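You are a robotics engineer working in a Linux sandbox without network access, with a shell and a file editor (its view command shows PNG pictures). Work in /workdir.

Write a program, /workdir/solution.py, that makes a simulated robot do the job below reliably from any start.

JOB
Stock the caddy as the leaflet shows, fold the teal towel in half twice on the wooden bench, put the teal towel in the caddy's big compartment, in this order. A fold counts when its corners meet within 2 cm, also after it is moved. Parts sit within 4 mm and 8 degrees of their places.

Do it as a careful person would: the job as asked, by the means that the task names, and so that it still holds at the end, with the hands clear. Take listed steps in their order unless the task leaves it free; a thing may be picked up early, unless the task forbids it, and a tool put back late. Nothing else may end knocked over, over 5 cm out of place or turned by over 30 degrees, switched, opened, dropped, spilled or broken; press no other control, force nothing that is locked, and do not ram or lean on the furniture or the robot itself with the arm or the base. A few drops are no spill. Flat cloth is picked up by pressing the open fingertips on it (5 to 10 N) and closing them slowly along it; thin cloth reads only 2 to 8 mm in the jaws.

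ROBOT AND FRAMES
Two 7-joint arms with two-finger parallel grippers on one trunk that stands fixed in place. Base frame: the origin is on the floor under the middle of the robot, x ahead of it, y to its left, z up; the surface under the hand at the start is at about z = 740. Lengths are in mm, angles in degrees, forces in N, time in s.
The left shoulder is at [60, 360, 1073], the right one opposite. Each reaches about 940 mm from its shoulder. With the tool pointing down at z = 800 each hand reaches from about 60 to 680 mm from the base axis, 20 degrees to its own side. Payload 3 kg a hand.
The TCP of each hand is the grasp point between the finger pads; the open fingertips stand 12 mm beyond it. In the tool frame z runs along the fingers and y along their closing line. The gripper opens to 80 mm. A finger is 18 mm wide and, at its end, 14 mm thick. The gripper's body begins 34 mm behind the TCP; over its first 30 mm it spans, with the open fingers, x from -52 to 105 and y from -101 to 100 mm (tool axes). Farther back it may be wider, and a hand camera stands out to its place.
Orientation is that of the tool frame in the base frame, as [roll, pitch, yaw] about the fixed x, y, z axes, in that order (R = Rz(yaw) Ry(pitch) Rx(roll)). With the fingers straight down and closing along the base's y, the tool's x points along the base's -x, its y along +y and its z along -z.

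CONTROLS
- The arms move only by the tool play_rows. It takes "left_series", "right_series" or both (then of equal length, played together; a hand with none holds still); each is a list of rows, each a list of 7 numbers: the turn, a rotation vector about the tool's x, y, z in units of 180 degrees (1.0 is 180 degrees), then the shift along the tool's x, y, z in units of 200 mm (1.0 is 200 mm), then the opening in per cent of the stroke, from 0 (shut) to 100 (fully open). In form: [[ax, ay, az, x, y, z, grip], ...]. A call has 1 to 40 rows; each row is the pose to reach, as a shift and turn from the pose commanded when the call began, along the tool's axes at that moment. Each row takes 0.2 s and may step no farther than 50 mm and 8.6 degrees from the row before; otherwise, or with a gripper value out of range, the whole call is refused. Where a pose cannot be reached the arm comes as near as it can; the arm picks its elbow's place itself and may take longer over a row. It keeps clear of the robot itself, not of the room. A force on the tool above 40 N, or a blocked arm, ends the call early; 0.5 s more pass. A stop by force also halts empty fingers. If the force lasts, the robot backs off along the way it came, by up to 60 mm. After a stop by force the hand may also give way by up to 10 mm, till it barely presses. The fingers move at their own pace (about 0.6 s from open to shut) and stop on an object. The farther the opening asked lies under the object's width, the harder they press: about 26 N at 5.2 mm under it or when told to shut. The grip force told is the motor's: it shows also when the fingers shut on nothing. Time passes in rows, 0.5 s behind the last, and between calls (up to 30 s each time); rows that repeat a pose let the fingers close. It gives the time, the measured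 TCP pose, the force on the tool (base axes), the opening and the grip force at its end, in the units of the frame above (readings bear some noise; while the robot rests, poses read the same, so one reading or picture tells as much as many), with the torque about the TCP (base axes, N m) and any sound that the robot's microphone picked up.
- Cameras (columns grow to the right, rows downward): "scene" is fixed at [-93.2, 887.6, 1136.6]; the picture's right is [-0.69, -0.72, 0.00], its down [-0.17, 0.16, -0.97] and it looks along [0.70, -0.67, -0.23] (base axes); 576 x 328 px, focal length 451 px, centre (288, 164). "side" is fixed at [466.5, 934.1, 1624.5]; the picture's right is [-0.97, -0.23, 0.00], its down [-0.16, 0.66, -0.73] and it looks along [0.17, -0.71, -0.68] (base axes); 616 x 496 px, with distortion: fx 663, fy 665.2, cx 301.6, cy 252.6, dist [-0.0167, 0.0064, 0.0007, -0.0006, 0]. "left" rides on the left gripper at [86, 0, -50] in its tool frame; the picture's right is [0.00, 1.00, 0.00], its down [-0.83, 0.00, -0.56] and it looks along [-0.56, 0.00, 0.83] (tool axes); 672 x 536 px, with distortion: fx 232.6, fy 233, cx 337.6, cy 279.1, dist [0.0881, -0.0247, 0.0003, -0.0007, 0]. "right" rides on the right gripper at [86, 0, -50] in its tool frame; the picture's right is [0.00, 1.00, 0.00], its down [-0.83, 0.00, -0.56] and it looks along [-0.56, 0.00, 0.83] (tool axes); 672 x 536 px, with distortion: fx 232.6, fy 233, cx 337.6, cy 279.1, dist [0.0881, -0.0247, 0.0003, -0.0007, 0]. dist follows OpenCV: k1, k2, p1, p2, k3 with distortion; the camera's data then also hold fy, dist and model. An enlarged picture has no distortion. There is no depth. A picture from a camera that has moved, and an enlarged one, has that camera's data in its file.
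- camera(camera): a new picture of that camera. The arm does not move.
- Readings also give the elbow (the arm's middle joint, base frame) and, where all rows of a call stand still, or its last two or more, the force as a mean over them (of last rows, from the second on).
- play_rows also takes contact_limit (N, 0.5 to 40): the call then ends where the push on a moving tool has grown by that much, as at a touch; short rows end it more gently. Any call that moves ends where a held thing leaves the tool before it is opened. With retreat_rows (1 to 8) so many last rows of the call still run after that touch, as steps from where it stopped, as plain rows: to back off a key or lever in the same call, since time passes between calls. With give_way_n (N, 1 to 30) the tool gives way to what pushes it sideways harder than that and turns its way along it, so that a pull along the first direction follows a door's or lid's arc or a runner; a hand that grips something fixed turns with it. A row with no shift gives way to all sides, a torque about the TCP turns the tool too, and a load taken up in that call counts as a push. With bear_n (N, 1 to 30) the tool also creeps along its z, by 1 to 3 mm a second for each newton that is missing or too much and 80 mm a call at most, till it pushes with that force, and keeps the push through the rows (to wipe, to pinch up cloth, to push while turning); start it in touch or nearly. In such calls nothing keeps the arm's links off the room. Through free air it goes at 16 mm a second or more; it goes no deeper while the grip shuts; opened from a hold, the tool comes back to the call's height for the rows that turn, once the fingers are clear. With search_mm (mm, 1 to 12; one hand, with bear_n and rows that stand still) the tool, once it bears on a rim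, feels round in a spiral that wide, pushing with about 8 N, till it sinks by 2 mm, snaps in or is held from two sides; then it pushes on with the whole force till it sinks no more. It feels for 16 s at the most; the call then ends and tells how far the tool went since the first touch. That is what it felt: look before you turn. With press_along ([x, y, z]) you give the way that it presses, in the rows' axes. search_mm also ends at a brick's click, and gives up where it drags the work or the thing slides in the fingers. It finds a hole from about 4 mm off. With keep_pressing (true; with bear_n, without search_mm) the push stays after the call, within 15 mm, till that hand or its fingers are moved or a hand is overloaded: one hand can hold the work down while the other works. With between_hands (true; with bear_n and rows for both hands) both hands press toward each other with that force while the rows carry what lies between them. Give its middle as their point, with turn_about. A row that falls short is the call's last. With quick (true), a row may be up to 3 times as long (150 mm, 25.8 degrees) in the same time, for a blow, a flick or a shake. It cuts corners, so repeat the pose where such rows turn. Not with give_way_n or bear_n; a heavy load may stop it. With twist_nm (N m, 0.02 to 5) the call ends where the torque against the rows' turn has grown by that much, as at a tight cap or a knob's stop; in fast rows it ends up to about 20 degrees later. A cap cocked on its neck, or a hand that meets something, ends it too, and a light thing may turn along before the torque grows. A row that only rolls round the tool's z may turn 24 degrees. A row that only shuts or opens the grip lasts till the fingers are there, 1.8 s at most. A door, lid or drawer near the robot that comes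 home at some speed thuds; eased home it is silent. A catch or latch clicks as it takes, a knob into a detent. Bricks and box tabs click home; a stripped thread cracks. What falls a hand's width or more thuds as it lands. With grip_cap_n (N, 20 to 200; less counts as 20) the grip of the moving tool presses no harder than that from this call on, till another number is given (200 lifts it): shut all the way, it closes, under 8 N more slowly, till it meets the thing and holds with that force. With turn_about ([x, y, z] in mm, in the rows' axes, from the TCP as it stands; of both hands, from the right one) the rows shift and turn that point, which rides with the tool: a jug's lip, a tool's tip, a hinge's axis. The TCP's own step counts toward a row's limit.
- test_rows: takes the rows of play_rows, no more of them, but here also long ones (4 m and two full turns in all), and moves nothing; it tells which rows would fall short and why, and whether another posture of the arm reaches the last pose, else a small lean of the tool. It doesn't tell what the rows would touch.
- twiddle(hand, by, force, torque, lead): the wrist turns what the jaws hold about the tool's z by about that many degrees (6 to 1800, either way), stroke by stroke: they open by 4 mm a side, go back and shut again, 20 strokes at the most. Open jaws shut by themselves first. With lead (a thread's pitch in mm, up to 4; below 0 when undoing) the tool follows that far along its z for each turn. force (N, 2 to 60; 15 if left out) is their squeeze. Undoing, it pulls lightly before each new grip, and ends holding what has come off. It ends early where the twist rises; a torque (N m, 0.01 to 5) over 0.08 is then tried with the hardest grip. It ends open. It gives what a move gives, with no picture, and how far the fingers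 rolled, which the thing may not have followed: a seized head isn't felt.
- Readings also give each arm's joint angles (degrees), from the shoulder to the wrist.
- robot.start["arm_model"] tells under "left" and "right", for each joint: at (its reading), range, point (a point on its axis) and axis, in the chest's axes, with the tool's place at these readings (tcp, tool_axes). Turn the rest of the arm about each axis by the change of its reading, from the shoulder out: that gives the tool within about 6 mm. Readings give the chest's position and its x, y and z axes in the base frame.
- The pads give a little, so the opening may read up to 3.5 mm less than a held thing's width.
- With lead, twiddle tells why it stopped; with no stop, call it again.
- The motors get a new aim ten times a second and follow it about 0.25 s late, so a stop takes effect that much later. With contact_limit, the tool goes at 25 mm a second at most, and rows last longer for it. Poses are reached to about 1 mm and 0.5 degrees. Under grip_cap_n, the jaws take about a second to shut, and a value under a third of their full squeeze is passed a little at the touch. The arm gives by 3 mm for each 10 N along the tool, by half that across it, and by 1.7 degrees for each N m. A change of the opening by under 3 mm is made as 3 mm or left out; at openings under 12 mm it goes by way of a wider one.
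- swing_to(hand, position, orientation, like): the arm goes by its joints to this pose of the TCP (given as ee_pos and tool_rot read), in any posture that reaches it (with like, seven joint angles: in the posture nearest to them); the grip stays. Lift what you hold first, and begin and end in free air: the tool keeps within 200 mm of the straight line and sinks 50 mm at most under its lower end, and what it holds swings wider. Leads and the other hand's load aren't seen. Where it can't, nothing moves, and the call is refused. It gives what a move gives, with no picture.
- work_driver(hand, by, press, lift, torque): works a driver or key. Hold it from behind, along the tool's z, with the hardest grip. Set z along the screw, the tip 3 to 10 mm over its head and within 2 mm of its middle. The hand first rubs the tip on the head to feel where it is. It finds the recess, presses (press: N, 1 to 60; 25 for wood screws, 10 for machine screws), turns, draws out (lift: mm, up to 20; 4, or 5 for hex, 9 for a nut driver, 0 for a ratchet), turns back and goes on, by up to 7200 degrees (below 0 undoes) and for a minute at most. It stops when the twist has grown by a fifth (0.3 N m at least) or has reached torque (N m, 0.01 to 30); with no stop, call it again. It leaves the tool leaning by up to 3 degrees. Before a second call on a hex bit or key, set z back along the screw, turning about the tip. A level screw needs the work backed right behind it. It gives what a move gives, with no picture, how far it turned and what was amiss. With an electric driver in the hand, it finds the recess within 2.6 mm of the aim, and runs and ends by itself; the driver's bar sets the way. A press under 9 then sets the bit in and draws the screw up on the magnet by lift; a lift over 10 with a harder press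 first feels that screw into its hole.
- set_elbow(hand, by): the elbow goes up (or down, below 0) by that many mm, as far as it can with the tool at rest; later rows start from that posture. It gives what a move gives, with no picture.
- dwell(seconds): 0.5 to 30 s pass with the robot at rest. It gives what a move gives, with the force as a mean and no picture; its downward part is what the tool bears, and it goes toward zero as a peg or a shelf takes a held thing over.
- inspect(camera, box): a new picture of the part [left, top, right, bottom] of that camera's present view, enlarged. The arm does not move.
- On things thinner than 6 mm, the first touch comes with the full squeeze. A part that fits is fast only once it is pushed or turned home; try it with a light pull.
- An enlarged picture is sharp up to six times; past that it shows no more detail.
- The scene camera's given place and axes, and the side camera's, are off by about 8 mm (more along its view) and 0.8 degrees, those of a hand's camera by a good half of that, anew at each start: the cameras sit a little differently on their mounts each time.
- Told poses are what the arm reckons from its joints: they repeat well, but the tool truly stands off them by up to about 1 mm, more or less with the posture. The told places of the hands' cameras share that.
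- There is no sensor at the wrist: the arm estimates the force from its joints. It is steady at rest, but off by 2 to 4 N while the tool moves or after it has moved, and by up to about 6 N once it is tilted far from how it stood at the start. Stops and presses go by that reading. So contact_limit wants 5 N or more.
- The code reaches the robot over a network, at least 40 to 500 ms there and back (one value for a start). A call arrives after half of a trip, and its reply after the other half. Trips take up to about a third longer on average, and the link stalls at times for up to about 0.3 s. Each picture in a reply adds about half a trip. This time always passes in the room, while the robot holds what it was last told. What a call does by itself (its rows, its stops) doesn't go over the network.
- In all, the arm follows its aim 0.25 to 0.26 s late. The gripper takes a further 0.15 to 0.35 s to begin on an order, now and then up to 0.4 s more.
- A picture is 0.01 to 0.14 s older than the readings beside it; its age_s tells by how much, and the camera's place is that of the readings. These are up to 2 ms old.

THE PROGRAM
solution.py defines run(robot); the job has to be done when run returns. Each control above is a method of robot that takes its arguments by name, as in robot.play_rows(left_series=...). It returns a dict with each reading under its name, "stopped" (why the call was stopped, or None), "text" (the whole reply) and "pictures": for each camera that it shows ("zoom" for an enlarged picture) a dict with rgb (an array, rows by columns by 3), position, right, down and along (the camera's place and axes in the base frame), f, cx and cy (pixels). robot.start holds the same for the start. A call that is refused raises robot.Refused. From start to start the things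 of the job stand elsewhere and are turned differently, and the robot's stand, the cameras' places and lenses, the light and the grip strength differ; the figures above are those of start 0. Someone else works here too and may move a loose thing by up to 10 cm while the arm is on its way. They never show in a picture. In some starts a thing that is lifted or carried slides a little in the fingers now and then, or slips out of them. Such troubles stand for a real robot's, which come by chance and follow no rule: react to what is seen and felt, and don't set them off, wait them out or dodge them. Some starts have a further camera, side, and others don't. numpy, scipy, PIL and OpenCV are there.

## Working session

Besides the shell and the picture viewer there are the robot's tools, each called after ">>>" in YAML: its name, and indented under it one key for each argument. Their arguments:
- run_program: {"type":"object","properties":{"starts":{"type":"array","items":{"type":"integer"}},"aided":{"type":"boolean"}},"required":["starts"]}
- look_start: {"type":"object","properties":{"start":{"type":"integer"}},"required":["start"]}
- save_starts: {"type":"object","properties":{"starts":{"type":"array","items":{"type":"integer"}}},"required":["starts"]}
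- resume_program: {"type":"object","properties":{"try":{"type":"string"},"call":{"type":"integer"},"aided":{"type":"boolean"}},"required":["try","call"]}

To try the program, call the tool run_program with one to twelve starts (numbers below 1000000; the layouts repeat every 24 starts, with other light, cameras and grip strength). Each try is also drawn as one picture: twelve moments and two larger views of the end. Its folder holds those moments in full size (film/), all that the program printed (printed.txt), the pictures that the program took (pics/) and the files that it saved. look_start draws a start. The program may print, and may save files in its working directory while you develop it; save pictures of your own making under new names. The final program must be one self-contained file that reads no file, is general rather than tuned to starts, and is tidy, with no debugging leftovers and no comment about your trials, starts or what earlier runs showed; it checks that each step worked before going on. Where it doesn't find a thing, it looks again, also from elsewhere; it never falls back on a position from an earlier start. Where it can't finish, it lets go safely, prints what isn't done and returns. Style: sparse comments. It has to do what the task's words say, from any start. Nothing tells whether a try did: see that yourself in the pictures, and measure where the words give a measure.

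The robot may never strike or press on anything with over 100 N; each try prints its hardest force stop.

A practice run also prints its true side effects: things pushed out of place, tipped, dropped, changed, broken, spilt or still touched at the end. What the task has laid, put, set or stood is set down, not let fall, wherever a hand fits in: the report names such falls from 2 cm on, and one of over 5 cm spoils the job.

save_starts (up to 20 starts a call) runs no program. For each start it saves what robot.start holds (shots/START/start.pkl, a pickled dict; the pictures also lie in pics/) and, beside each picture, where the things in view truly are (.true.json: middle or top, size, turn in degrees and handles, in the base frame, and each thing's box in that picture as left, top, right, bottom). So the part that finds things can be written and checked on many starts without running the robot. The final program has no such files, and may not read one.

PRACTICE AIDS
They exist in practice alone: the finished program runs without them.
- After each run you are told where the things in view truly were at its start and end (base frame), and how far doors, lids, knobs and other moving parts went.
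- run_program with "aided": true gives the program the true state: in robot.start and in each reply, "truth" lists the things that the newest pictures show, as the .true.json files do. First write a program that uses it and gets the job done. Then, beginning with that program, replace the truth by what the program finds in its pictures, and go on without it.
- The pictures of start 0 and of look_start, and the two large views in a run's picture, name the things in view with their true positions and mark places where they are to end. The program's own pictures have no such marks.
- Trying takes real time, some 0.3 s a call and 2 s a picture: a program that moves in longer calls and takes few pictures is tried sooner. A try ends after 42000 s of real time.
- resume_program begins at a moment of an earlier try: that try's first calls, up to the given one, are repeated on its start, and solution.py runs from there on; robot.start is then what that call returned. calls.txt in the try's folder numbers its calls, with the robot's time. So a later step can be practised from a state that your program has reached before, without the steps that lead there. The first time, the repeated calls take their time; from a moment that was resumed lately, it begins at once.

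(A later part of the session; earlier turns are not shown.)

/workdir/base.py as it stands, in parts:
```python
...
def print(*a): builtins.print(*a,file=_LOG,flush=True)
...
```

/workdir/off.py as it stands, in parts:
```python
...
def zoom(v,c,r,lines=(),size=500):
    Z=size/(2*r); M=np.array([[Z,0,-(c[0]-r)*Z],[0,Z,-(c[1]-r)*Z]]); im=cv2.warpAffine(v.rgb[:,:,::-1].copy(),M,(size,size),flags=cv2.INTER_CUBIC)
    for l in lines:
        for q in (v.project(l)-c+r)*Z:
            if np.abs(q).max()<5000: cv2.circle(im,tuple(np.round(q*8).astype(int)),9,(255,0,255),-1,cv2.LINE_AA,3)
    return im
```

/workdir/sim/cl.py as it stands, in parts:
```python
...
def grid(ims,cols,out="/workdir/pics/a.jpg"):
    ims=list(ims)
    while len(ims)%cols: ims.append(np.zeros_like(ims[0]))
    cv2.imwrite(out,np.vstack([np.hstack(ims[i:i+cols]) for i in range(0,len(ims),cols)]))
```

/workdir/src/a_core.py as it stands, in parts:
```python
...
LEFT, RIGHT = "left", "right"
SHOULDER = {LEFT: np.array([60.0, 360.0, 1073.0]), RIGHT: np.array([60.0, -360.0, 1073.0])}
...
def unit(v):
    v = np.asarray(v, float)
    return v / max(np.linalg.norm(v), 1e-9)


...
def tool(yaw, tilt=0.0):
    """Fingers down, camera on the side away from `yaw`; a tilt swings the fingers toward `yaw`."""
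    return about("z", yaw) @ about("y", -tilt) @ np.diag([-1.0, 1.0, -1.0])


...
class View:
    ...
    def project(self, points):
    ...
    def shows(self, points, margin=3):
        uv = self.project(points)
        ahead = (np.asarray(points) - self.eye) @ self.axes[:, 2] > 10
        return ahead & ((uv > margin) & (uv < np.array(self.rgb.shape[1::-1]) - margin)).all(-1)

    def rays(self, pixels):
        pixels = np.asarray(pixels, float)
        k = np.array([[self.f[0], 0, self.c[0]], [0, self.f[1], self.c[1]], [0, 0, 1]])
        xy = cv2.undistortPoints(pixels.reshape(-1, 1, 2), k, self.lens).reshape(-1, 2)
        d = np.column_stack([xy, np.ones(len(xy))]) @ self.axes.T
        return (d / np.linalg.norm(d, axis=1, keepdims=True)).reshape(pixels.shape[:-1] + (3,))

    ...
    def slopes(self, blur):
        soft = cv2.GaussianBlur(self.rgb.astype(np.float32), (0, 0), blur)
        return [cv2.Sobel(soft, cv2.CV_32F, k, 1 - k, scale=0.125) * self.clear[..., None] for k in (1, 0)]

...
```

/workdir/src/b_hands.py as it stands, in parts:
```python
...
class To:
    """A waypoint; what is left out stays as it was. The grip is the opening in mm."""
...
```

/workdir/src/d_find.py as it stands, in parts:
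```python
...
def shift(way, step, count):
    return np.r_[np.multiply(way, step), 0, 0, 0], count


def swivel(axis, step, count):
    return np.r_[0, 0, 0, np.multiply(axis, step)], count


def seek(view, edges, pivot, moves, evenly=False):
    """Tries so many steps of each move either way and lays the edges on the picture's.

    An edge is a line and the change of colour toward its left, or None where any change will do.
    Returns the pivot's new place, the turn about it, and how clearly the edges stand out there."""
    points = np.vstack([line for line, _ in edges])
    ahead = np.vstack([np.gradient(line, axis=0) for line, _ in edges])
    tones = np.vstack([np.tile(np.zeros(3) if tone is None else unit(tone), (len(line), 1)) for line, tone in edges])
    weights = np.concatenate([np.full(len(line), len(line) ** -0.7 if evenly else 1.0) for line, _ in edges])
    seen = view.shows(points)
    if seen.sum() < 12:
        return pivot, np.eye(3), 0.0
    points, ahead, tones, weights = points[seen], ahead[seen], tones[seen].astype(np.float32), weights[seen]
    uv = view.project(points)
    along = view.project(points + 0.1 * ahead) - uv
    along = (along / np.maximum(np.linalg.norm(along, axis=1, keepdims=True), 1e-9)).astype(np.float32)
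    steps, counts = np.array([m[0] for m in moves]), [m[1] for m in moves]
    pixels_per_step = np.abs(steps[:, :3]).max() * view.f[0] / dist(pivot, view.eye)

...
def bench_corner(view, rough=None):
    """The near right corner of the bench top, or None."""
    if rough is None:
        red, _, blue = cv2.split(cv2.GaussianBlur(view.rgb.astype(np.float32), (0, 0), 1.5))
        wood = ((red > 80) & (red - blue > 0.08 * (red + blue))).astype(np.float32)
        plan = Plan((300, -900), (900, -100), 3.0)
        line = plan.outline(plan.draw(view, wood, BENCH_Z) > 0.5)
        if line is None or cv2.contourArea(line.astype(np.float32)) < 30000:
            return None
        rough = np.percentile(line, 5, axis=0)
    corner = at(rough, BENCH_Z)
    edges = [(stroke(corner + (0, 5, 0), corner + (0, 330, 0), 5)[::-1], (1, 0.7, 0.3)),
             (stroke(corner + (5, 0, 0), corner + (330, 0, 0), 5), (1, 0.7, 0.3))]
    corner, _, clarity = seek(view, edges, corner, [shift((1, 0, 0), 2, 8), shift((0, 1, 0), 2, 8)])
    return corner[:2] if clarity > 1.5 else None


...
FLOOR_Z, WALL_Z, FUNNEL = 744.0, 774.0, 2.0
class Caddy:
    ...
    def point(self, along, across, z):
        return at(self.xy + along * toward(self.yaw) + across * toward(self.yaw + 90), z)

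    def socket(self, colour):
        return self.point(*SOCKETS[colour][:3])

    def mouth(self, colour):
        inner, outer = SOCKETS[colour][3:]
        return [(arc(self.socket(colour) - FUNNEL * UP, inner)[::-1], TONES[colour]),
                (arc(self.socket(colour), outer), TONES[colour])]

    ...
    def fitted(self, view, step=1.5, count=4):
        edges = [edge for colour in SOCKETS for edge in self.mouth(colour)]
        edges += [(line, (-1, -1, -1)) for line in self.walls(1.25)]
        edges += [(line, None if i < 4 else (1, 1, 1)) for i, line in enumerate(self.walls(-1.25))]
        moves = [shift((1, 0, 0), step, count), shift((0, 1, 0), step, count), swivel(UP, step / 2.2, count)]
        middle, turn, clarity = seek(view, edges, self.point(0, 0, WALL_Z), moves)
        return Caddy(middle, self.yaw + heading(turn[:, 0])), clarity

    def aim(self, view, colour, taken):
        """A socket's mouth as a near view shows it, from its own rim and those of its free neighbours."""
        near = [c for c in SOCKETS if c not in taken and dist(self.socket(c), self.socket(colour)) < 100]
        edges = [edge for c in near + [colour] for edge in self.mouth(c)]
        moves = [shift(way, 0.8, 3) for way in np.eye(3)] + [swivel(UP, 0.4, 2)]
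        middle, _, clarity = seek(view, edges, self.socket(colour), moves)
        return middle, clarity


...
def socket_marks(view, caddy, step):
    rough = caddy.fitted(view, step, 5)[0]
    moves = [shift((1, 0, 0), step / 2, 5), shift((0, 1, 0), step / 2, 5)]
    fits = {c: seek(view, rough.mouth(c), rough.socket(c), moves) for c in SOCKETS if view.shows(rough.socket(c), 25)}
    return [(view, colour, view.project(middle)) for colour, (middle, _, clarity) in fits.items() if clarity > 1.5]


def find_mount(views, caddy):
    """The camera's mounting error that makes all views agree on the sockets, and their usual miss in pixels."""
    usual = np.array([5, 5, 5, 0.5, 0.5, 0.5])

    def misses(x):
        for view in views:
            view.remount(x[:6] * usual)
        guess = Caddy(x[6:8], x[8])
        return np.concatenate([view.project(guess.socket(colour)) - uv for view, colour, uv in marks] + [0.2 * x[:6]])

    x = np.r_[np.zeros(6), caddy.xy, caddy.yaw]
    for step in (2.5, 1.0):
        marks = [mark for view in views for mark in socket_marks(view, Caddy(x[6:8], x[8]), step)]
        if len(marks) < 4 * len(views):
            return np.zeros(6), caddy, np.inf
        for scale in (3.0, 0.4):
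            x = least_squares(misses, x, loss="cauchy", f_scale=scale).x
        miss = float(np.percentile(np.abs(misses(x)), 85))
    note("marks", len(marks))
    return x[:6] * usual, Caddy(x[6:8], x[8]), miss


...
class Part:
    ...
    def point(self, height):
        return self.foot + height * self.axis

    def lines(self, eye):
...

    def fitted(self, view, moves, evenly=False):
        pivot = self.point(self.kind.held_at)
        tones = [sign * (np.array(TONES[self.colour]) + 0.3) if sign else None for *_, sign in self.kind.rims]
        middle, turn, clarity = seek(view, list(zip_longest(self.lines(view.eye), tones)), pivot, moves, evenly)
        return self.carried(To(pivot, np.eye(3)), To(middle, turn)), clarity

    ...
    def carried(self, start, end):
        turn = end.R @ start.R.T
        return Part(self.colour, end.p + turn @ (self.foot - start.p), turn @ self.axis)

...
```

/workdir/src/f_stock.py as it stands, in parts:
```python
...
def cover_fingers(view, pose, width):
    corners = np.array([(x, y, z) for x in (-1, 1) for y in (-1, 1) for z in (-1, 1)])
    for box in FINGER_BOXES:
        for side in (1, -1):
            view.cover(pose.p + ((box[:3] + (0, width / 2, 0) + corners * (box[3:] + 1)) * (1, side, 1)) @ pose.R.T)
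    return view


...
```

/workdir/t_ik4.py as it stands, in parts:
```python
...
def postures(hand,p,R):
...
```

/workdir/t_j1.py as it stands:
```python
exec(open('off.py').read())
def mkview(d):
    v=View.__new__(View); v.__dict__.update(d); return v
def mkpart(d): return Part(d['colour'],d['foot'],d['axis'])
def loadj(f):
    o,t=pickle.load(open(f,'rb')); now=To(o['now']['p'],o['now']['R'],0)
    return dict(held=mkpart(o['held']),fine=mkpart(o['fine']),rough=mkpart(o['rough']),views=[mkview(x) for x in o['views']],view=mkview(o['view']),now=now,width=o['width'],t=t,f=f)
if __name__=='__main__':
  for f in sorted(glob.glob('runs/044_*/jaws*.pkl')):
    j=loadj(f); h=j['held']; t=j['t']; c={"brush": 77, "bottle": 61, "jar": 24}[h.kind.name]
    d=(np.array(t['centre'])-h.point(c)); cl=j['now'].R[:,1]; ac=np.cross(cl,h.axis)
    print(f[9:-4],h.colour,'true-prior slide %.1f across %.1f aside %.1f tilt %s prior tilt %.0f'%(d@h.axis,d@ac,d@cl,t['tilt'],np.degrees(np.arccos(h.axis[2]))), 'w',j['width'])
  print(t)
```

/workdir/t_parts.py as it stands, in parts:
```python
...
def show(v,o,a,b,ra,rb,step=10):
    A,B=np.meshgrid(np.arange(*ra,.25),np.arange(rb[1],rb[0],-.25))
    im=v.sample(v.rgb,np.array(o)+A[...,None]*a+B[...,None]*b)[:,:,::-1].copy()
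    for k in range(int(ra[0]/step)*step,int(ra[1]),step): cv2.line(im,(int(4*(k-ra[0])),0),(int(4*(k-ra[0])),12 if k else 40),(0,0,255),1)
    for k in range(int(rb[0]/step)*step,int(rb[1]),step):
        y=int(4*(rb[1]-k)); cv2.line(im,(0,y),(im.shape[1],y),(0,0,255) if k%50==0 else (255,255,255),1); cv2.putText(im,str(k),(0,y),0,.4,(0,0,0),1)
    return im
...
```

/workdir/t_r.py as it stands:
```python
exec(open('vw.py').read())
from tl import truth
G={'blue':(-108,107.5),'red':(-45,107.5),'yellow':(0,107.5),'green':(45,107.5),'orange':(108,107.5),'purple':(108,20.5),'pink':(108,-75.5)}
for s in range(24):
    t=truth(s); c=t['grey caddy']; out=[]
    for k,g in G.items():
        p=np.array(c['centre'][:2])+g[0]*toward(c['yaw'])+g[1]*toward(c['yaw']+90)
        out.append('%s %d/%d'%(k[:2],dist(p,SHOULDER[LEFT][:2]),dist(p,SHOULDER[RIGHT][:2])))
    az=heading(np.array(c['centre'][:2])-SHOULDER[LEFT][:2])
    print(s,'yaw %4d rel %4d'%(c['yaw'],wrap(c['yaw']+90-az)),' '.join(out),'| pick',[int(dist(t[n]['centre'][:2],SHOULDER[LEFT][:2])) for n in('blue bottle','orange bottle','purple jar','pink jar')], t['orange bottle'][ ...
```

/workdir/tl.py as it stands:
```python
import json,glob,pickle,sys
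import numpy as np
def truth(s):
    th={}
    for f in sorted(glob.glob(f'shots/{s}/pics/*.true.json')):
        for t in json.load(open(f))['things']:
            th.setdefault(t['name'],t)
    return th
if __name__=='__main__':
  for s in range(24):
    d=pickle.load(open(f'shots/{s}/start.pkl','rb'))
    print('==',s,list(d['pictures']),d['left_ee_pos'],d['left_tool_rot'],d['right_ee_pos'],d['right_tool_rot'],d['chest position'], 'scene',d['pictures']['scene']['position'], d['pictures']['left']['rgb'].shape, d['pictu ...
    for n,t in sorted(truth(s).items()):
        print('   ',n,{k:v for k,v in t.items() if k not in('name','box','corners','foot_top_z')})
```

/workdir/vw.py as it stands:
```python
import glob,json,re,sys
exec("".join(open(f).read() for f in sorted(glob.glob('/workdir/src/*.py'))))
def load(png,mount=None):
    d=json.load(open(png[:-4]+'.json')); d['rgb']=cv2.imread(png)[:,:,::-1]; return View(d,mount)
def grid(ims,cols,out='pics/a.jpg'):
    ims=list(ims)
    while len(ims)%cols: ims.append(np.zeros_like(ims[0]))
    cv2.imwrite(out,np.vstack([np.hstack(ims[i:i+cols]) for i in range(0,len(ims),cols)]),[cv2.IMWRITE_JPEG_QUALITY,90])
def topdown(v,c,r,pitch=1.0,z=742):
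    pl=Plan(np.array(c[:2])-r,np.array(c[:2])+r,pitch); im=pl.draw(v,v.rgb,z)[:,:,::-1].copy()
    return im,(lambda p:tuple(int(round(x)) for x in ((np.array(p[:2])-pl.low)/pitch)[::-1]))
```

```bash
cd /workdir && cat > t_ik5.py <<'EOF'
exec(open('t_ik4.py').read().split("if __name__")[0])
DL=(-90,-75,-60,-50,-40,-30,-20,-10,0,10,20,30,40,50,60,75,90)
for tilt,z in ((62,830),(55,845),(48,862),(-75,830)):
  for lim in (20,45):
    print('tilt',tilt,'swivel<',lim,' '.join('%4d'%d for d in DL))
    for r in (560,640,720,800,850,890,920):
        s=''
        for dl in DL:
            P=postures(LEFT,SHOULDER[LEFT]*[1,1,0]+[r,0,z],tool(dl+(180 if tilt<0 else 0),tilt))
            P=P[abs(P[:,0])<lim]
            s+=' %4.0f'%np.minimum.reduce([164-abs(P[:,1]),P[:,2]+33,P[:,3]+209,119-P[:,3]]).max() if len(P) else '    .'
        print('%17d'%r,s)
EOF
python3 t_ik5.py; python3 t_r.py | cut -c1-150 | head -30
```

```text
tilt 62 swivel< 20  -90  -75  -60  -50  -40  -30  -20  -10    0   10   20   30   40   50   60   75   90
              560    69   65  -18   55   47   32   16    1  -13    1   16   25   13    5  -18  -30    1
              640    73   73  -21   61   53   37   19    4  -11    4   18   17    5  -36  -21    .    .
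              720    81   81   77   63   63   46   25    9   -8    7   21    5   -5  -19    .    .    .
              800     .   93   83   75   65   56   40   17   -0   13    7   -2    .    .    .    3    .
              850     .    .   88   75   64   61   48   35   16   12    .    3    3    7   11    .    .
              890     .    .    .    .   66   64   50   42   25   23   15   15   19    .    .    .    .
              920     .    .    .    .    .    .    .    .    .    .    .    .    .    .    .    .    .
tilt 62 swivel< 45  -90  -75  -60  -50  -40  -30  -20  -10    0   10   20   30   40   50   60   75   90
              560    85   73   61   55   47   32   16    1  -10    1   16   31   25    7   -3  -20    1
              640    89   78   69   61   53   37   19    4   -6    4   18   34   13    2  -12    .    .
              720    93   85   77   65   63   48   25    9   -1    7   23   21    6  -13    .    3    3
              800     .   97   83   75   65   56   41   17    7   13   25    3    .    7   11   11    .
              850     .    .   88   75   64   61   48   35   20   30   11   11   11   15   19    .    .
              890     .    .    .    .   66   64   50   44   25   31   31   27   27    .    .    .    .
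              920     .    .    .    .    .    .    .    .    .    .    .    .    .    .    .    .    .
tilt 55 swivel< 20  -90  -75  -60  -50  -40  -30  -20  -10    0   10   20   30   40   50   60   75   90
              560    73   69   65   61   53   36   22    8   -6    5   17   17    5   -6  -10  -24  -39
              640    77   77   73   -6   59   43   26   14   -2    8   20    9   -4   -6  -18  -37    .
              720    85   85   81   68   63   52   35   21    5   11    9    7   -1  -17    .    .    .
              800     .   97   88   76   63   56   50   37   27   17   15    3    3    7    7    7    .
              850     .    .   91   76   64   62   48   47   31   25   15   15   15   15   19    .    .
              890     .    .    .    .   75   57   49   41   35   41   41   35   31    .    .    .    .
              920     .    .    .    .    .    .    .    .    .    .    .    .    .    .    .    .    .
tilt 55 swivel< 45  -90  -75  -60  -50  -40  -30  -20  -10    0   10   20   30   40   50   60   75   90
              560    83   73   65   61   53   36   22   11    3    5   17   29   21   11   -0    3    3
              640    89   80   73   58   59   43   26   15    8    8   20   33   17    3    3    7    3
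              720    97   85   81   68   63   52   35   22   16   11   24   23    5   11   15   11    7
              800     .   97   88   76   63   56   50   37   30   37   21   23   27   23   23   19    .
              850     .    .   91   76   64   62   53   47   45   38   31   38   35   31   27    .    .
              890     .    .    .    .   75   57   60   53   35   47   41   47   43    .    .    .    .
              920     .    .    .    .    .    .    .    .    .    .    .    .    .    .    .    .    .
tilt 48 swivel< 20  -90  -75  -60  -50  -40  -30  -20  -10    0   10   20   30   40   50   60   75   90
              560    77   77   71   62   58   44   32   20    6    9   18    9    3    2   -8  -21  -35
              640    85   81   74   63   60   53   39   27   14   10   17   12    7   -3  -16  -34    .
              720    89   89   81   64   52   57   50   41   32   20   16   10    3    7    7    3    .
              800     .   97   84   82   65   51   39   45   36   28   27   23   23   19   15   15    .
              850     .    .   88   79   66   57   47   45   38   45   43   39   35   27   27    .    .
              890     .    .    .    .   74   65   57   47   41   47   52   51   43    .    .    .    .
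              920     .    .    .    .    .    .    .    .    .    .    .    .    .    .    .    .    .
tilt 48 swivel< 45  -90  -75  -60  -50  -40  -30  -20  -10    0   10   20   30   40   50   60   75   90
              560    82   77   71   62   58   44   32   24   18   14   18   29   27   11   19   15   11
              640    88   81   74   63   60   53   39   30   26   24   30   32   29   31   27   19   11
              720    96   89   81   64   58   57   50   41   37   40   37   31   36   39   31   23   15
              800     .   97   84   82   65   58   59   53   50   41   35   38   45   43   35   23    .
              850     .    .   88   79   66   57   47   57   38   47   43   46   53   43   35    .    .
              890     .    .    .    .   74   65   57   53   47   53   52   55   55    .    .    .    .
              920     .    .    .    .    .    .    .    .    .    .    .    .    .    .    .    .    .
tilt -75 swivel< 20  -90  -75  -60  -50  -40  -30  -20  -10    0   10   20   30   40   50   60   75   90
              560    91   91   60   62   49   34   18    3  -12    3   18   34   49   62   60   91  105
              640    83   83   57   62   50   34   18    2  -13    2   18   34   50   62   57   92  104
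              720    67   75   59   53   55   37   20    3  -14    3   20   37   55   53   59   84  108
              800     .   59    .   48   62   42   26    5  -14    5   26   42   62   48    .   90    .
              850     .    .   55   56   58   45   33   10   -4   10   33   45   58   56   93    .    .
              890     .    .    .    .    .   58   47   25    .   25   47   58    .    .    .    .    .
              920     .    .    .    .    .    .    .    .    .    .    .    .    .    .    .    .    .
tilt -75 swivel< 45  -90  -75  -60  -50  -40  -30  -20  -10    0   10   20   30   40   50   60   75   90
              560    91   91   78   62   56   37   20    6   -7    6   20   37   56   62   78   93  106
              640    83   83   78   62   60   39   20    4   -9    4   20   39   60   62   78   94  110
              720    67   75   79   53   63   44   22    3  -12    3   22   44   63   53   84   99  114
              800     .   59   67   67   62   54   31    6  -13    6   31   54   62   67   87  104    .
              850     .    .   55   63   61   55   44   12   -4   12   44   55   61   77   93    .    .
              890     .    .    .    .   55   58   47   38    .   38   47   58   64    .    .    .    .
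              920     .    .    .    .    .    .    .    .    .    .    .    .    .    .    .    .    .
0 yaw -110 rel    1 bl 828/956 re 824/907 ye 824/873 gr 827/839 or 834/795 pu 748/734 pi 654/674 | pick [798, 800, 724, 726] [858.0, 419.0, 805.0] [85
1 yaw -123 rel   -9 bl 913/972 re 899/918 ye 892/881 gr 886/844 or 883/793 pu 796/743 pi 700/695 | pick [850, 831, 776, 774] [876.0, 518.0, 801.0] [90
2 yaw  -92 rel   15 bl 862/1040 re 871/1004 ye 880/979 gr 891/956 or 911/927 pu 830/850 pi 741/767 | pick [848, 848, 774, 776] [901.0, 475.0, 801.0] [
3 yaw  105 rel -140 bl 755/665 re 707/678 ye 674/690 gr 643/706 or 602/731 pu 672/810 pi 754/899 | pick [788, 802, 726, 724] [860.0, 420.0, 801.0] [84
4 yaw   84 rel -158 bl 700/613 re 668/650 ye 648/679 gr 630/709 or 611/754 pu 695/815 pi 788/888 | pick [781, 798, 726, 724] [858.0, 369.0, 805.0] [84
5 yaw -162 rel  -42 bl 927/854 re 885/791 ye 857/746 gr 830/701 or 795/638 pu 723/645 pi 647/666 | pick [813, 761, 741, 729] [821.0, 390.0, 801.0] [85
6 yaw  -90 rel   18 bl 756/964 re 768/925 ye 780/900 gr 794/875 or 817/844 pu 738/768 pi 653/688 | pick [798, 791, 724, 726] [828.0, 550.0, 801.0] [85
7 yaw   27 rel  142 bl 595/690 re 634/751 ye 663/795 gr 695/840 or 741/902 pu 801/891 pi 872/888 | pick [786, 798, 726, 724] [858.0, 369.0, 805.0] [84
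8 yaw  -76 rel   37 bl 748/921 re 778/898 ye 802/883 gr 827/871 or 865/858 pu 800/773 pi 733/679 | pick [800, 770, 726, 724] [824.0, 456.0, 801.0] [85
9 yaw -110 rel    0 bl 894/1019 re 888/970 ye 886/937 gr 887/905 or 892/861 pu 805/799 pi 710/736 | pick [848, 871, 774, 776] [916.0, 526.0, 801.0] [9
10 yaw  -13 rel  103 bl 613/775 re 676/813 ye 721/842 gr 766/872 or 828/917 pu 840/859 pi 863/802 | pick [790, 819, 732, 725] [878.0, 401.0, 801.0] [8
11 yaw   68 rel -171 bl 700/599 re 683/647 ye 675/683 gr 669/721 or 666/774 pu 753/822 pi 849/882 | pick [805, 822, 732, 725] [880.0, 420.0, 801.0] [8
12 yaw -178 rel  -67 bl 856/861 re 800/803 ye 761/762 gr 722/722 or 670/667 pu 624/715 pi 585/776 | pick [798, 834, 724, 726] [881.0, 508.0, 801.0] [8
13 yaw  -78 rel   32 bl 732/947 re 757/919 ye 777/902 gr 799/886 or 833/867 pu 763/783 pi 690/692 | pick [798, 810, 724, 726] [853.0, 526.0, 801.0] [8
14 yaw  -79 rel   38 bl 776/898 re 806/875 ye 831/862 gr 856/850 or 895/838 pu 830/752 pi 763/658 | pick [805, 827, 732, 725] [887.0, 391.0, 801.0] [8
15 yaw  142 rel  -95 bl 904/711 re 841/672 ye 796/646 gr 751/623 or 688/595 pu 690/675 pi 705/765 | pick [813, 872, 741, 729] [932.0, 357.0, 801.0] [8
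16 yaw    8 rel  128 bl 622/693 re 674/748 ye 712/788 gr 751/829 or 806/887 pu 850/857 pi 905/833 | pick [800, 799, 732, 725] [858.0, 319.0, 805.0] [8
17 yaw -121 rel    0 bl 906/900 re 900/850 ye 899/815 gr 900/782 or 905/736 pu 818/677 pi 723/618 | pick [813, 804, 741, 729] [864.0, 347.0, 801.0] [8
18 yaw  124 rel -114 bl 861/667 re 801/647 ye 757/637 gr 714/629 or 655/624 pu 689/711 pi 737/807 | pick [813, 779, 741, 729] [839.0, 383.0, 801.0] [8
19 yaw -169 rel  -55 bl 882/867 re 832/806 ye 798/762 gr 764/718 or 720/658 pu 659/687 pi 600/730 | pick [802, 798, 726, 724] [858.0, 369.0, 805.0] [8
20 yaw -124 rel  -17 bl 855/998 re 834/940 ye 821/899 gr 810/859 or 800/804 pu 713/765 pi 619/732 | pick [799, 800, 725, 732] [855.0, 454.0, 805.0] [8
21 yaw -165 rel  -46 bl 912/849 re 867/786 ye 837/742 gr 808/697 or 770/634 pu 701/649 pi 630/678 | pick [805, 843, 732, 725] [902.0, 416.0, 801.0] [8
22 yaw  -80 rel   27 bl 732/974 re 752/943 ye 769/922 gr 788/904 or 818/881 pu 744/799 pi 666/711 | pick [799, 795, 725, 732] [825.0, 577.0, 801.0] [8
23 yaw   80 rel -161 bl 739/631 re 710/668 ye 693/697 gr 678/728 or 662/773 pu 748/834 pi 842/907 | pick [805, 799, 732, 725] [858.0, 319.0, 805.0] [8
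```

```bash
cd /workdir && python3 - <<'EOF'
import re
s=open('src/d_find.py').read()
old=s[s.index('def seek('):s.index('    seen = view.shows(points)\n    if seen.sum() < 12')]
new='''def marks(edges):
    """An edge is a line and the change of colour toward its left, or None where any change will do."""
    points = np.vstack([line for line, _ in edges])
    ahead = np.vstack([np.gradient(line, axis=0) for line, _ in edges])
    tones = np.vstack([np.tile(np.zeros(3) if tone is None else unit(tone), (len(line), 1)) for line, tone in edges])
    return points, ahead, tones, np.ones(len(points))


def seek(view, edges, pivot, moves):
    """Tries so many steps of each move either way and lays the marks of these edges on the picture's.

    Returns the pivot's new place, the turn about it, and how clearly the edges stand out there."""
    points, ahead, tones, weights = edges
'''
s=s.replace(old,new)
s=s.replace("seek(view, edges, corner,","seek(view, marks(edges), corner,").replace("seek(view, edges, self.point(0, 0, WALL_Z)","seek(view, marks(edges), self.point(0, 0, WALL_Z)").replace("seek(view, edges, self.socket(colour)","seek(view, marks(edges), self.socket(colour)").replace("seek(view, rough.mouth(c),","seek(view, marks(rough.mouth(c)),")
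s=s.replace("seek(view, list(zip_longest(self.lines(view.eye), tones)), pivot, moves, evenly)","seek(view, marks(list(zip_longest(self.lines(view.eye), tones))), pivot, moves)").replace("def fitted(self, view, moves, evenly=False):","def fitted(self, view, moves):")
s=s.replace("for view, colour, uv in marks]","for view, colour, uv in found]").replace("        marks = [mark for view in views","        found = [mark for view in views").replace("len(marks)","len(found)")
open('src/d_find.py','w').write(s)
EOF
cat > t_j3.py <<'EOF'
exec(open('t_j1.py').read().split("if __name__")[0])
import time
PROFILE={'brush':[(0,4.7),(2,6.25),(102,6.25),(103,7.5),(108,8.3)],'bottle':[(0,16),(2,17.8),(83,17.8),(93,13),(94,11),(106,11),(106.1,7.5),(122,7.5)],'jar':[(0,19.5),(2,20.7),(36,20.7),(36.1,22),(48,22)]}
def imprint(part,view,blur=1.2):
    heights,radii=np.array(PROFILE[part.kind.name]).T
    du,dv=view.slopes(blur)
    strongest=(du*du+dv*dv).argmax(2)[...,None]
    gu,gv=(np.take_along_axis(s,strongest,2)[...,0] for s in (du,dv))
    edge=cv2.Canny((gu*64).astype(np.int16),(gv*64).astype(np.int16),90,190,L2gradient=True)
    region=np.zeros_like(edge); cv2.fillConvexPoly(region,cv2.convexHull(np.clip(view.project(np.vstack([part.point(h)+(r+3)*np.array([(x,y,z) for x in(-1,1) for y in(-1,1) for z in(-1,1)]) for h,r in zip(heights,radii)])),-3000,3000).astype(np.int32)),1)
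    v,u=np.nonzero(edge*region)
    along=view.eye+view.rays(np.column_stack([u,v]))[:,None]*np.arange(30,190,.5)[:,None]
    h=(along-part.foot)@part.axis
    gap=np.maximum(np.linalg.norm(along-part.foot-h[...,None]*part.axis,axis=2)-np.interp(h,heights,radii),np.maximum(-h,h-heights[-1]))
    first=np.maximum(gap,0).argmin(1); k=np.arange(len(first))
    keep=np.flatnonzero(gap[k,first]<1.5); keep=keep[::len(keep)//600+1]
    u,v,points=u[keep],v[keep],along[keep,first[keep]]
    g=np.column_stack([gu[v,u],gv[v,u]]); g/=np.linalg.norm(g,axis=1,keepdims=True)
    tones=du[v,u]*g[:,:1]+dv[v,u]*g[:,1:]; tones/=np.linalg.norm(tones,axis=1,keepdims=True)
    tones*=(gap[keep].min(1)<-1.5)[:,None]
    upright=np.abs(g[:,0])>0.7
    weights=np.where(upright,upright.mean(),1-upright.mean())**-0.6
    return points,g[:,::-1]*(-1,1)@view.axes[:,:2].T,tones,weights
CEN={"brush": 77, "bottle": 61, "jar": 24}
def test(fa,fb,show=None):
    a,b=loadj(fa),loadj(fb); h=a['held']; c=CEN[h.kind.name]
    h=Part(h.colour,h.foot+np.array(a['t']['centre'])-h.point(c),h.axis)
    va=a['view']; va.clear[:]=1; cover_fingers(va,a['now'],a['width']); P,A,T,Wt=imprint(h,va)
    turn=b['now'].R@a['now'].R.T; P=b['now'].p+(P-a['now'].p)@turn.T; A=A@turn.T; g=h.carried(a['now'],b['now'])
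    closing=b['now'].R[:,1]; across=np.cross(closing,g.axis); piv=g.point(g.kind.held_at)
    t0=time.time()
    mid,R,cl=seek(b['view'],(P,A,T,Wt),piv,[shift(g.axis,1.5,9),shift(across,1.5,9),swivel(closing,1.5,11)])
    f=g.carried(To(piv,np.eye(3)),To(mid,R)); d=f.point(c)-b['t']['centre']; d0=g.point(c)-b['t']['centre']
    print(fa[9:-4],fb[-7:-4],h.colour,len(P),'err sl %.1f ac %.1f | tilt %.1f true %d | guess err %.1f %.1f tilt %.1f  cl %.2f'%(d@g.axis,d@across,np.degrees(np.arccos(f.axis[2])),b['t']['tilt'],d0@g.axis,d0@across,np.degrees(np.arccos(g.axis[2])),cl))
    if show is not None:
        for v,Q in ((va,imprint(h,va)[0]),(b['view'],mid+(P-piv)@R.T)): show.append(zoom(v,np.array([336,300]),190,[Q],400))
J=lambda s,n:'runs/044_start%d/jaws%03d.pkl'%(s,n)
ims=[]
for s,r,cs in ((1,102,(66,72,78)),(1,155,(119,125,161,191,227,299)),(5,137,(143,)),(5,196,(160,166)),(10,106,(112,)),(6,252,(258,)),(10,177,(193,)),(6,35,(71,110,146))):
    for i,n in enumerate(cs): test(J(s,r),J(s,n),ims if i==0 and len(ims)<12 else None)
grid(ims,4)
EOF
python3 t_j3.py
```

```text
start1/jaws102 066 yellow 539 err sl 0.0 ac -0.0 | tilt 3.8 true 6 | guess err -1.1 -4.0 tilt 0.3  cl 2.94
start1/jaws102 072 yellow 539 err sl 0.2 ac 0.4 | tilt 4.9 true 2 | guess err -1.2 -3.9 tilt 8.5  cl 3.01
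start1/jaws102 078 yellow 539 err sl 1.2 ac -0.4 | tilt 3.4 true 3 | guess err -0.3 -4.2 tilt 9.0  cl 3.04
start1/jaws155 119 green 417 err sl -0.7 ac -1.1 | tilt 0.3 true 2 | guess err -2.7 -1.1 tilt 0.3  cl 2.95
start1/jaws155 125 green 417 err sl 0.5 ac -0.6 | tilt 9.4 true 9 | guess err -2.6 -1.4 tilt 11.1  cl 2.86
start1/jaws155 161 green 417 err sl 0.8 ac -0.7 | tilt 12.3 true 12 | guess err -0.9 -0.1 tilt 11.8  cl 2.99
start1/jaws155 191 green 417 err sl -0.3 ac -1.0 | tilt 1.3 true 0 | guess err -1.8 -1.5 tilt 0.2  cl 4.02
start1/jaws155 227 green 417 err sl 0.3 ac -0.3 | tilt 0.7 true 0 | guess err -1.1 0.8 tilt 0.2  cl 3.40
start1/jaws155 299 green 417 err sl 0.3 ac -1.1 | tilt 1.2 true 0 | guess err -1.3 -1.0 tilt 0.3  cl 3.37
start5/jaws137 143 orange 494 err sl 1.3 ac 0.1 | tilt 10.6 true 10 | guess err 0.3 -0.0 tilt 10.2  cl 2.58
start5/jaws196 160 purple 480 err sl -3.5 ac 3.7 | tilt 8.1 true 0 | guess err -0.5 -0.0 tilt 0.4  cl 2.63
start5/jaws196 166 purple 480 err sl -3.1 ac 3.6 | tilt 6.6 true 15 | guess err -0.4 0.2 tilt 14.6  cl 2.75
start10/jaws106 112 blue 527 err sl 0.8 ac 0.3 | tilt 10.0 true 10 | guess err 0.5 -0.0 tilt 10.1  cl 3.01
start6/jaws252 258 orange 459 err sl -0.6 ac 0.2 | tilt 7.0 true 7 | guess err -0.9 -0.5 tilt 7.0  cl 3.13
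start10/jaws177 193 purple 423 err sl -2.6 ac 2.2 | tilt 29.0 true 1 | guess err -1.7 -11.7 tilt 42.0  cl 1.50
start6/jaws035 071 green 537 err sl 0.2 ac -0.5 | tilt 3.0 true 0 | guess err -0.9 -3.7 tilt 0.3  cl 2.63
start6/jaws035 110 green 537 err sl 0.3 ac 0.4 | tilt 0.3 true 0 | guess err -0.0 0.4 tilt 0.1  cl 3.03
start6/jaws035 146 green 537 err sl 0.6 ac 0.1 | tilt 0.4 true 0 | guess err 1.4 0.8 tilt 0.3  cl 2.98
```

View /workdir/pics/a.jpg

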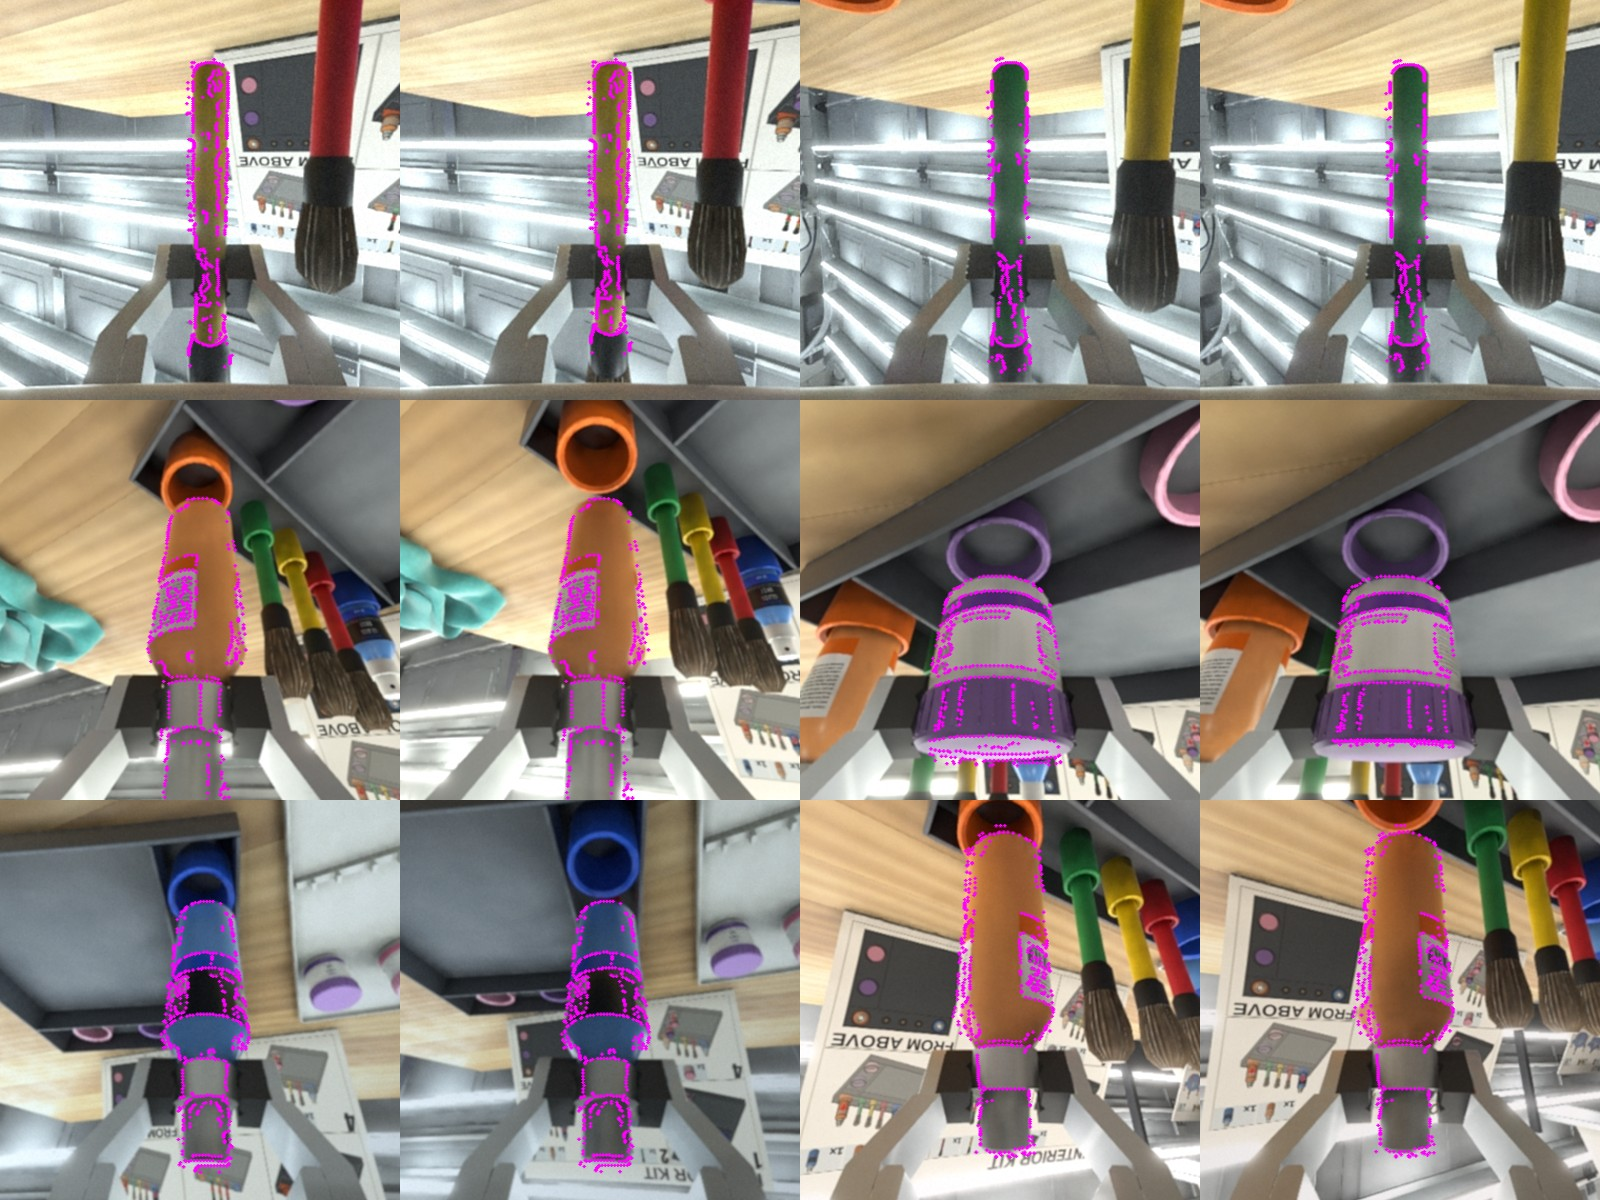

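```bash
cd /workdir
python3 -c "
from tl import truth
for s in (0,5,9):
    T=truth(s)
    for k,t in T.items():
        if any(w in k for w in ('jar','bottle','brush','tray')): print(s,k,t['centre'],t['size'],t.get('foot_top_z'),t['yaw'])
" | head -24
```

```text
0 green brush [652.0, 425.0, 758.0] [21.0, 21.0, 154.0] [748.0, 769.0] -90.0
0 red brush [652.0, 385.0, 758.0] [21.0, 21.0, 154.0] [748.0, 769.0] -90.0
0 yellow brush [652.0, 345.0, 758.0] [21.0, 21.0, 154.0] [748.0, 769.0] -90.0
0 orange bottle [858.0, 419.0, 805.0] [36.0, 35.0, 122.0] [744.0, 866.0] -90.0
0 blue bottle [858.0, 351.0, 805.0] [36.0, 35.0, 122.0] [744.0, 866.0] -90.0
0 purple jar [784.0, 349.0, 768.0] [44.0, 43.0, 48.0] [744.0, 792.0] -90.0
0 pink jar [784.0, 421.0, 768.0] [44.0, 43.0, 48.0] [744.0, 792.0] -90.0
5 green brush [652.0, 275.0, 758.0] [21.0, 21.0, 154.0] [748.0, 769.0] -90.0
5 red brush [652.0, 235.0, 758.0] [21.0, 21.0, 154.0] [748.0, 769.0] -90.0
5 yellow brush [652.0, 195.0, 758.0] [21.0, 21.0, 154.0] [748.0, 769.0] -90.0
5 orange bottle [821.0, 390.0, 801.0] [36.0, 35.0, 122.0] [740.0, 862.0] 63.0
5 blue bottle [858.0, 201.0, 805.0] [36.0, 35.0, 122.0] [744.0, 866.0] -90.0
5 purple jar [784.0, 199.0, 768.0] [44.0, 43.0, 48.0] [744.0, 792.0] -90.0
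5 pink jar [784.0, 271.0, 768.0] [44.0, 43.0, 48.0] [744.0, 792.0] -90.0
5 white drying tray [730.0, 235.0, 749.0] [130.0, 330.0, 19.0] [740.0, 759.0] -90.0
9 green brush [702.0, 425.0, 758.0] [21.0, 21.0, 154.0] [748.0, 769.0] -90.0
9 red brush [702.0, 385.0, 758.0] [21.0, 21.0, 154.0] [748.0, 769.0] -90.0
9 yellow brush [702.0, 345.0, 758.0] [21.0, 21.0, 154.0] [748.0, 769.0] -90.0
9 orange bottle [916.0, 526.0, 801.0] [36.0, 35.0, 122.0] [740.0, 862.0] 66.0
9 blue bottle [908.0, 351.0, 805.0] [36.0, 35.0, 122.0] [744.0, 866.0] -90.0
9 purple jar [834.0, 349.0, 768.0] [44.0, 43.0, 48.0] [744.0, 792.0] -90.0
9 pink jar [834.0, 421.0, 768.0] [44.0, 43.0, 48.0] [744.0, 792.0] -90.0
9 white drying tray [780.0, 385.0, 749.0] [130.0, 330.0, 19.0] [740.0, 759.0] -90.0
```

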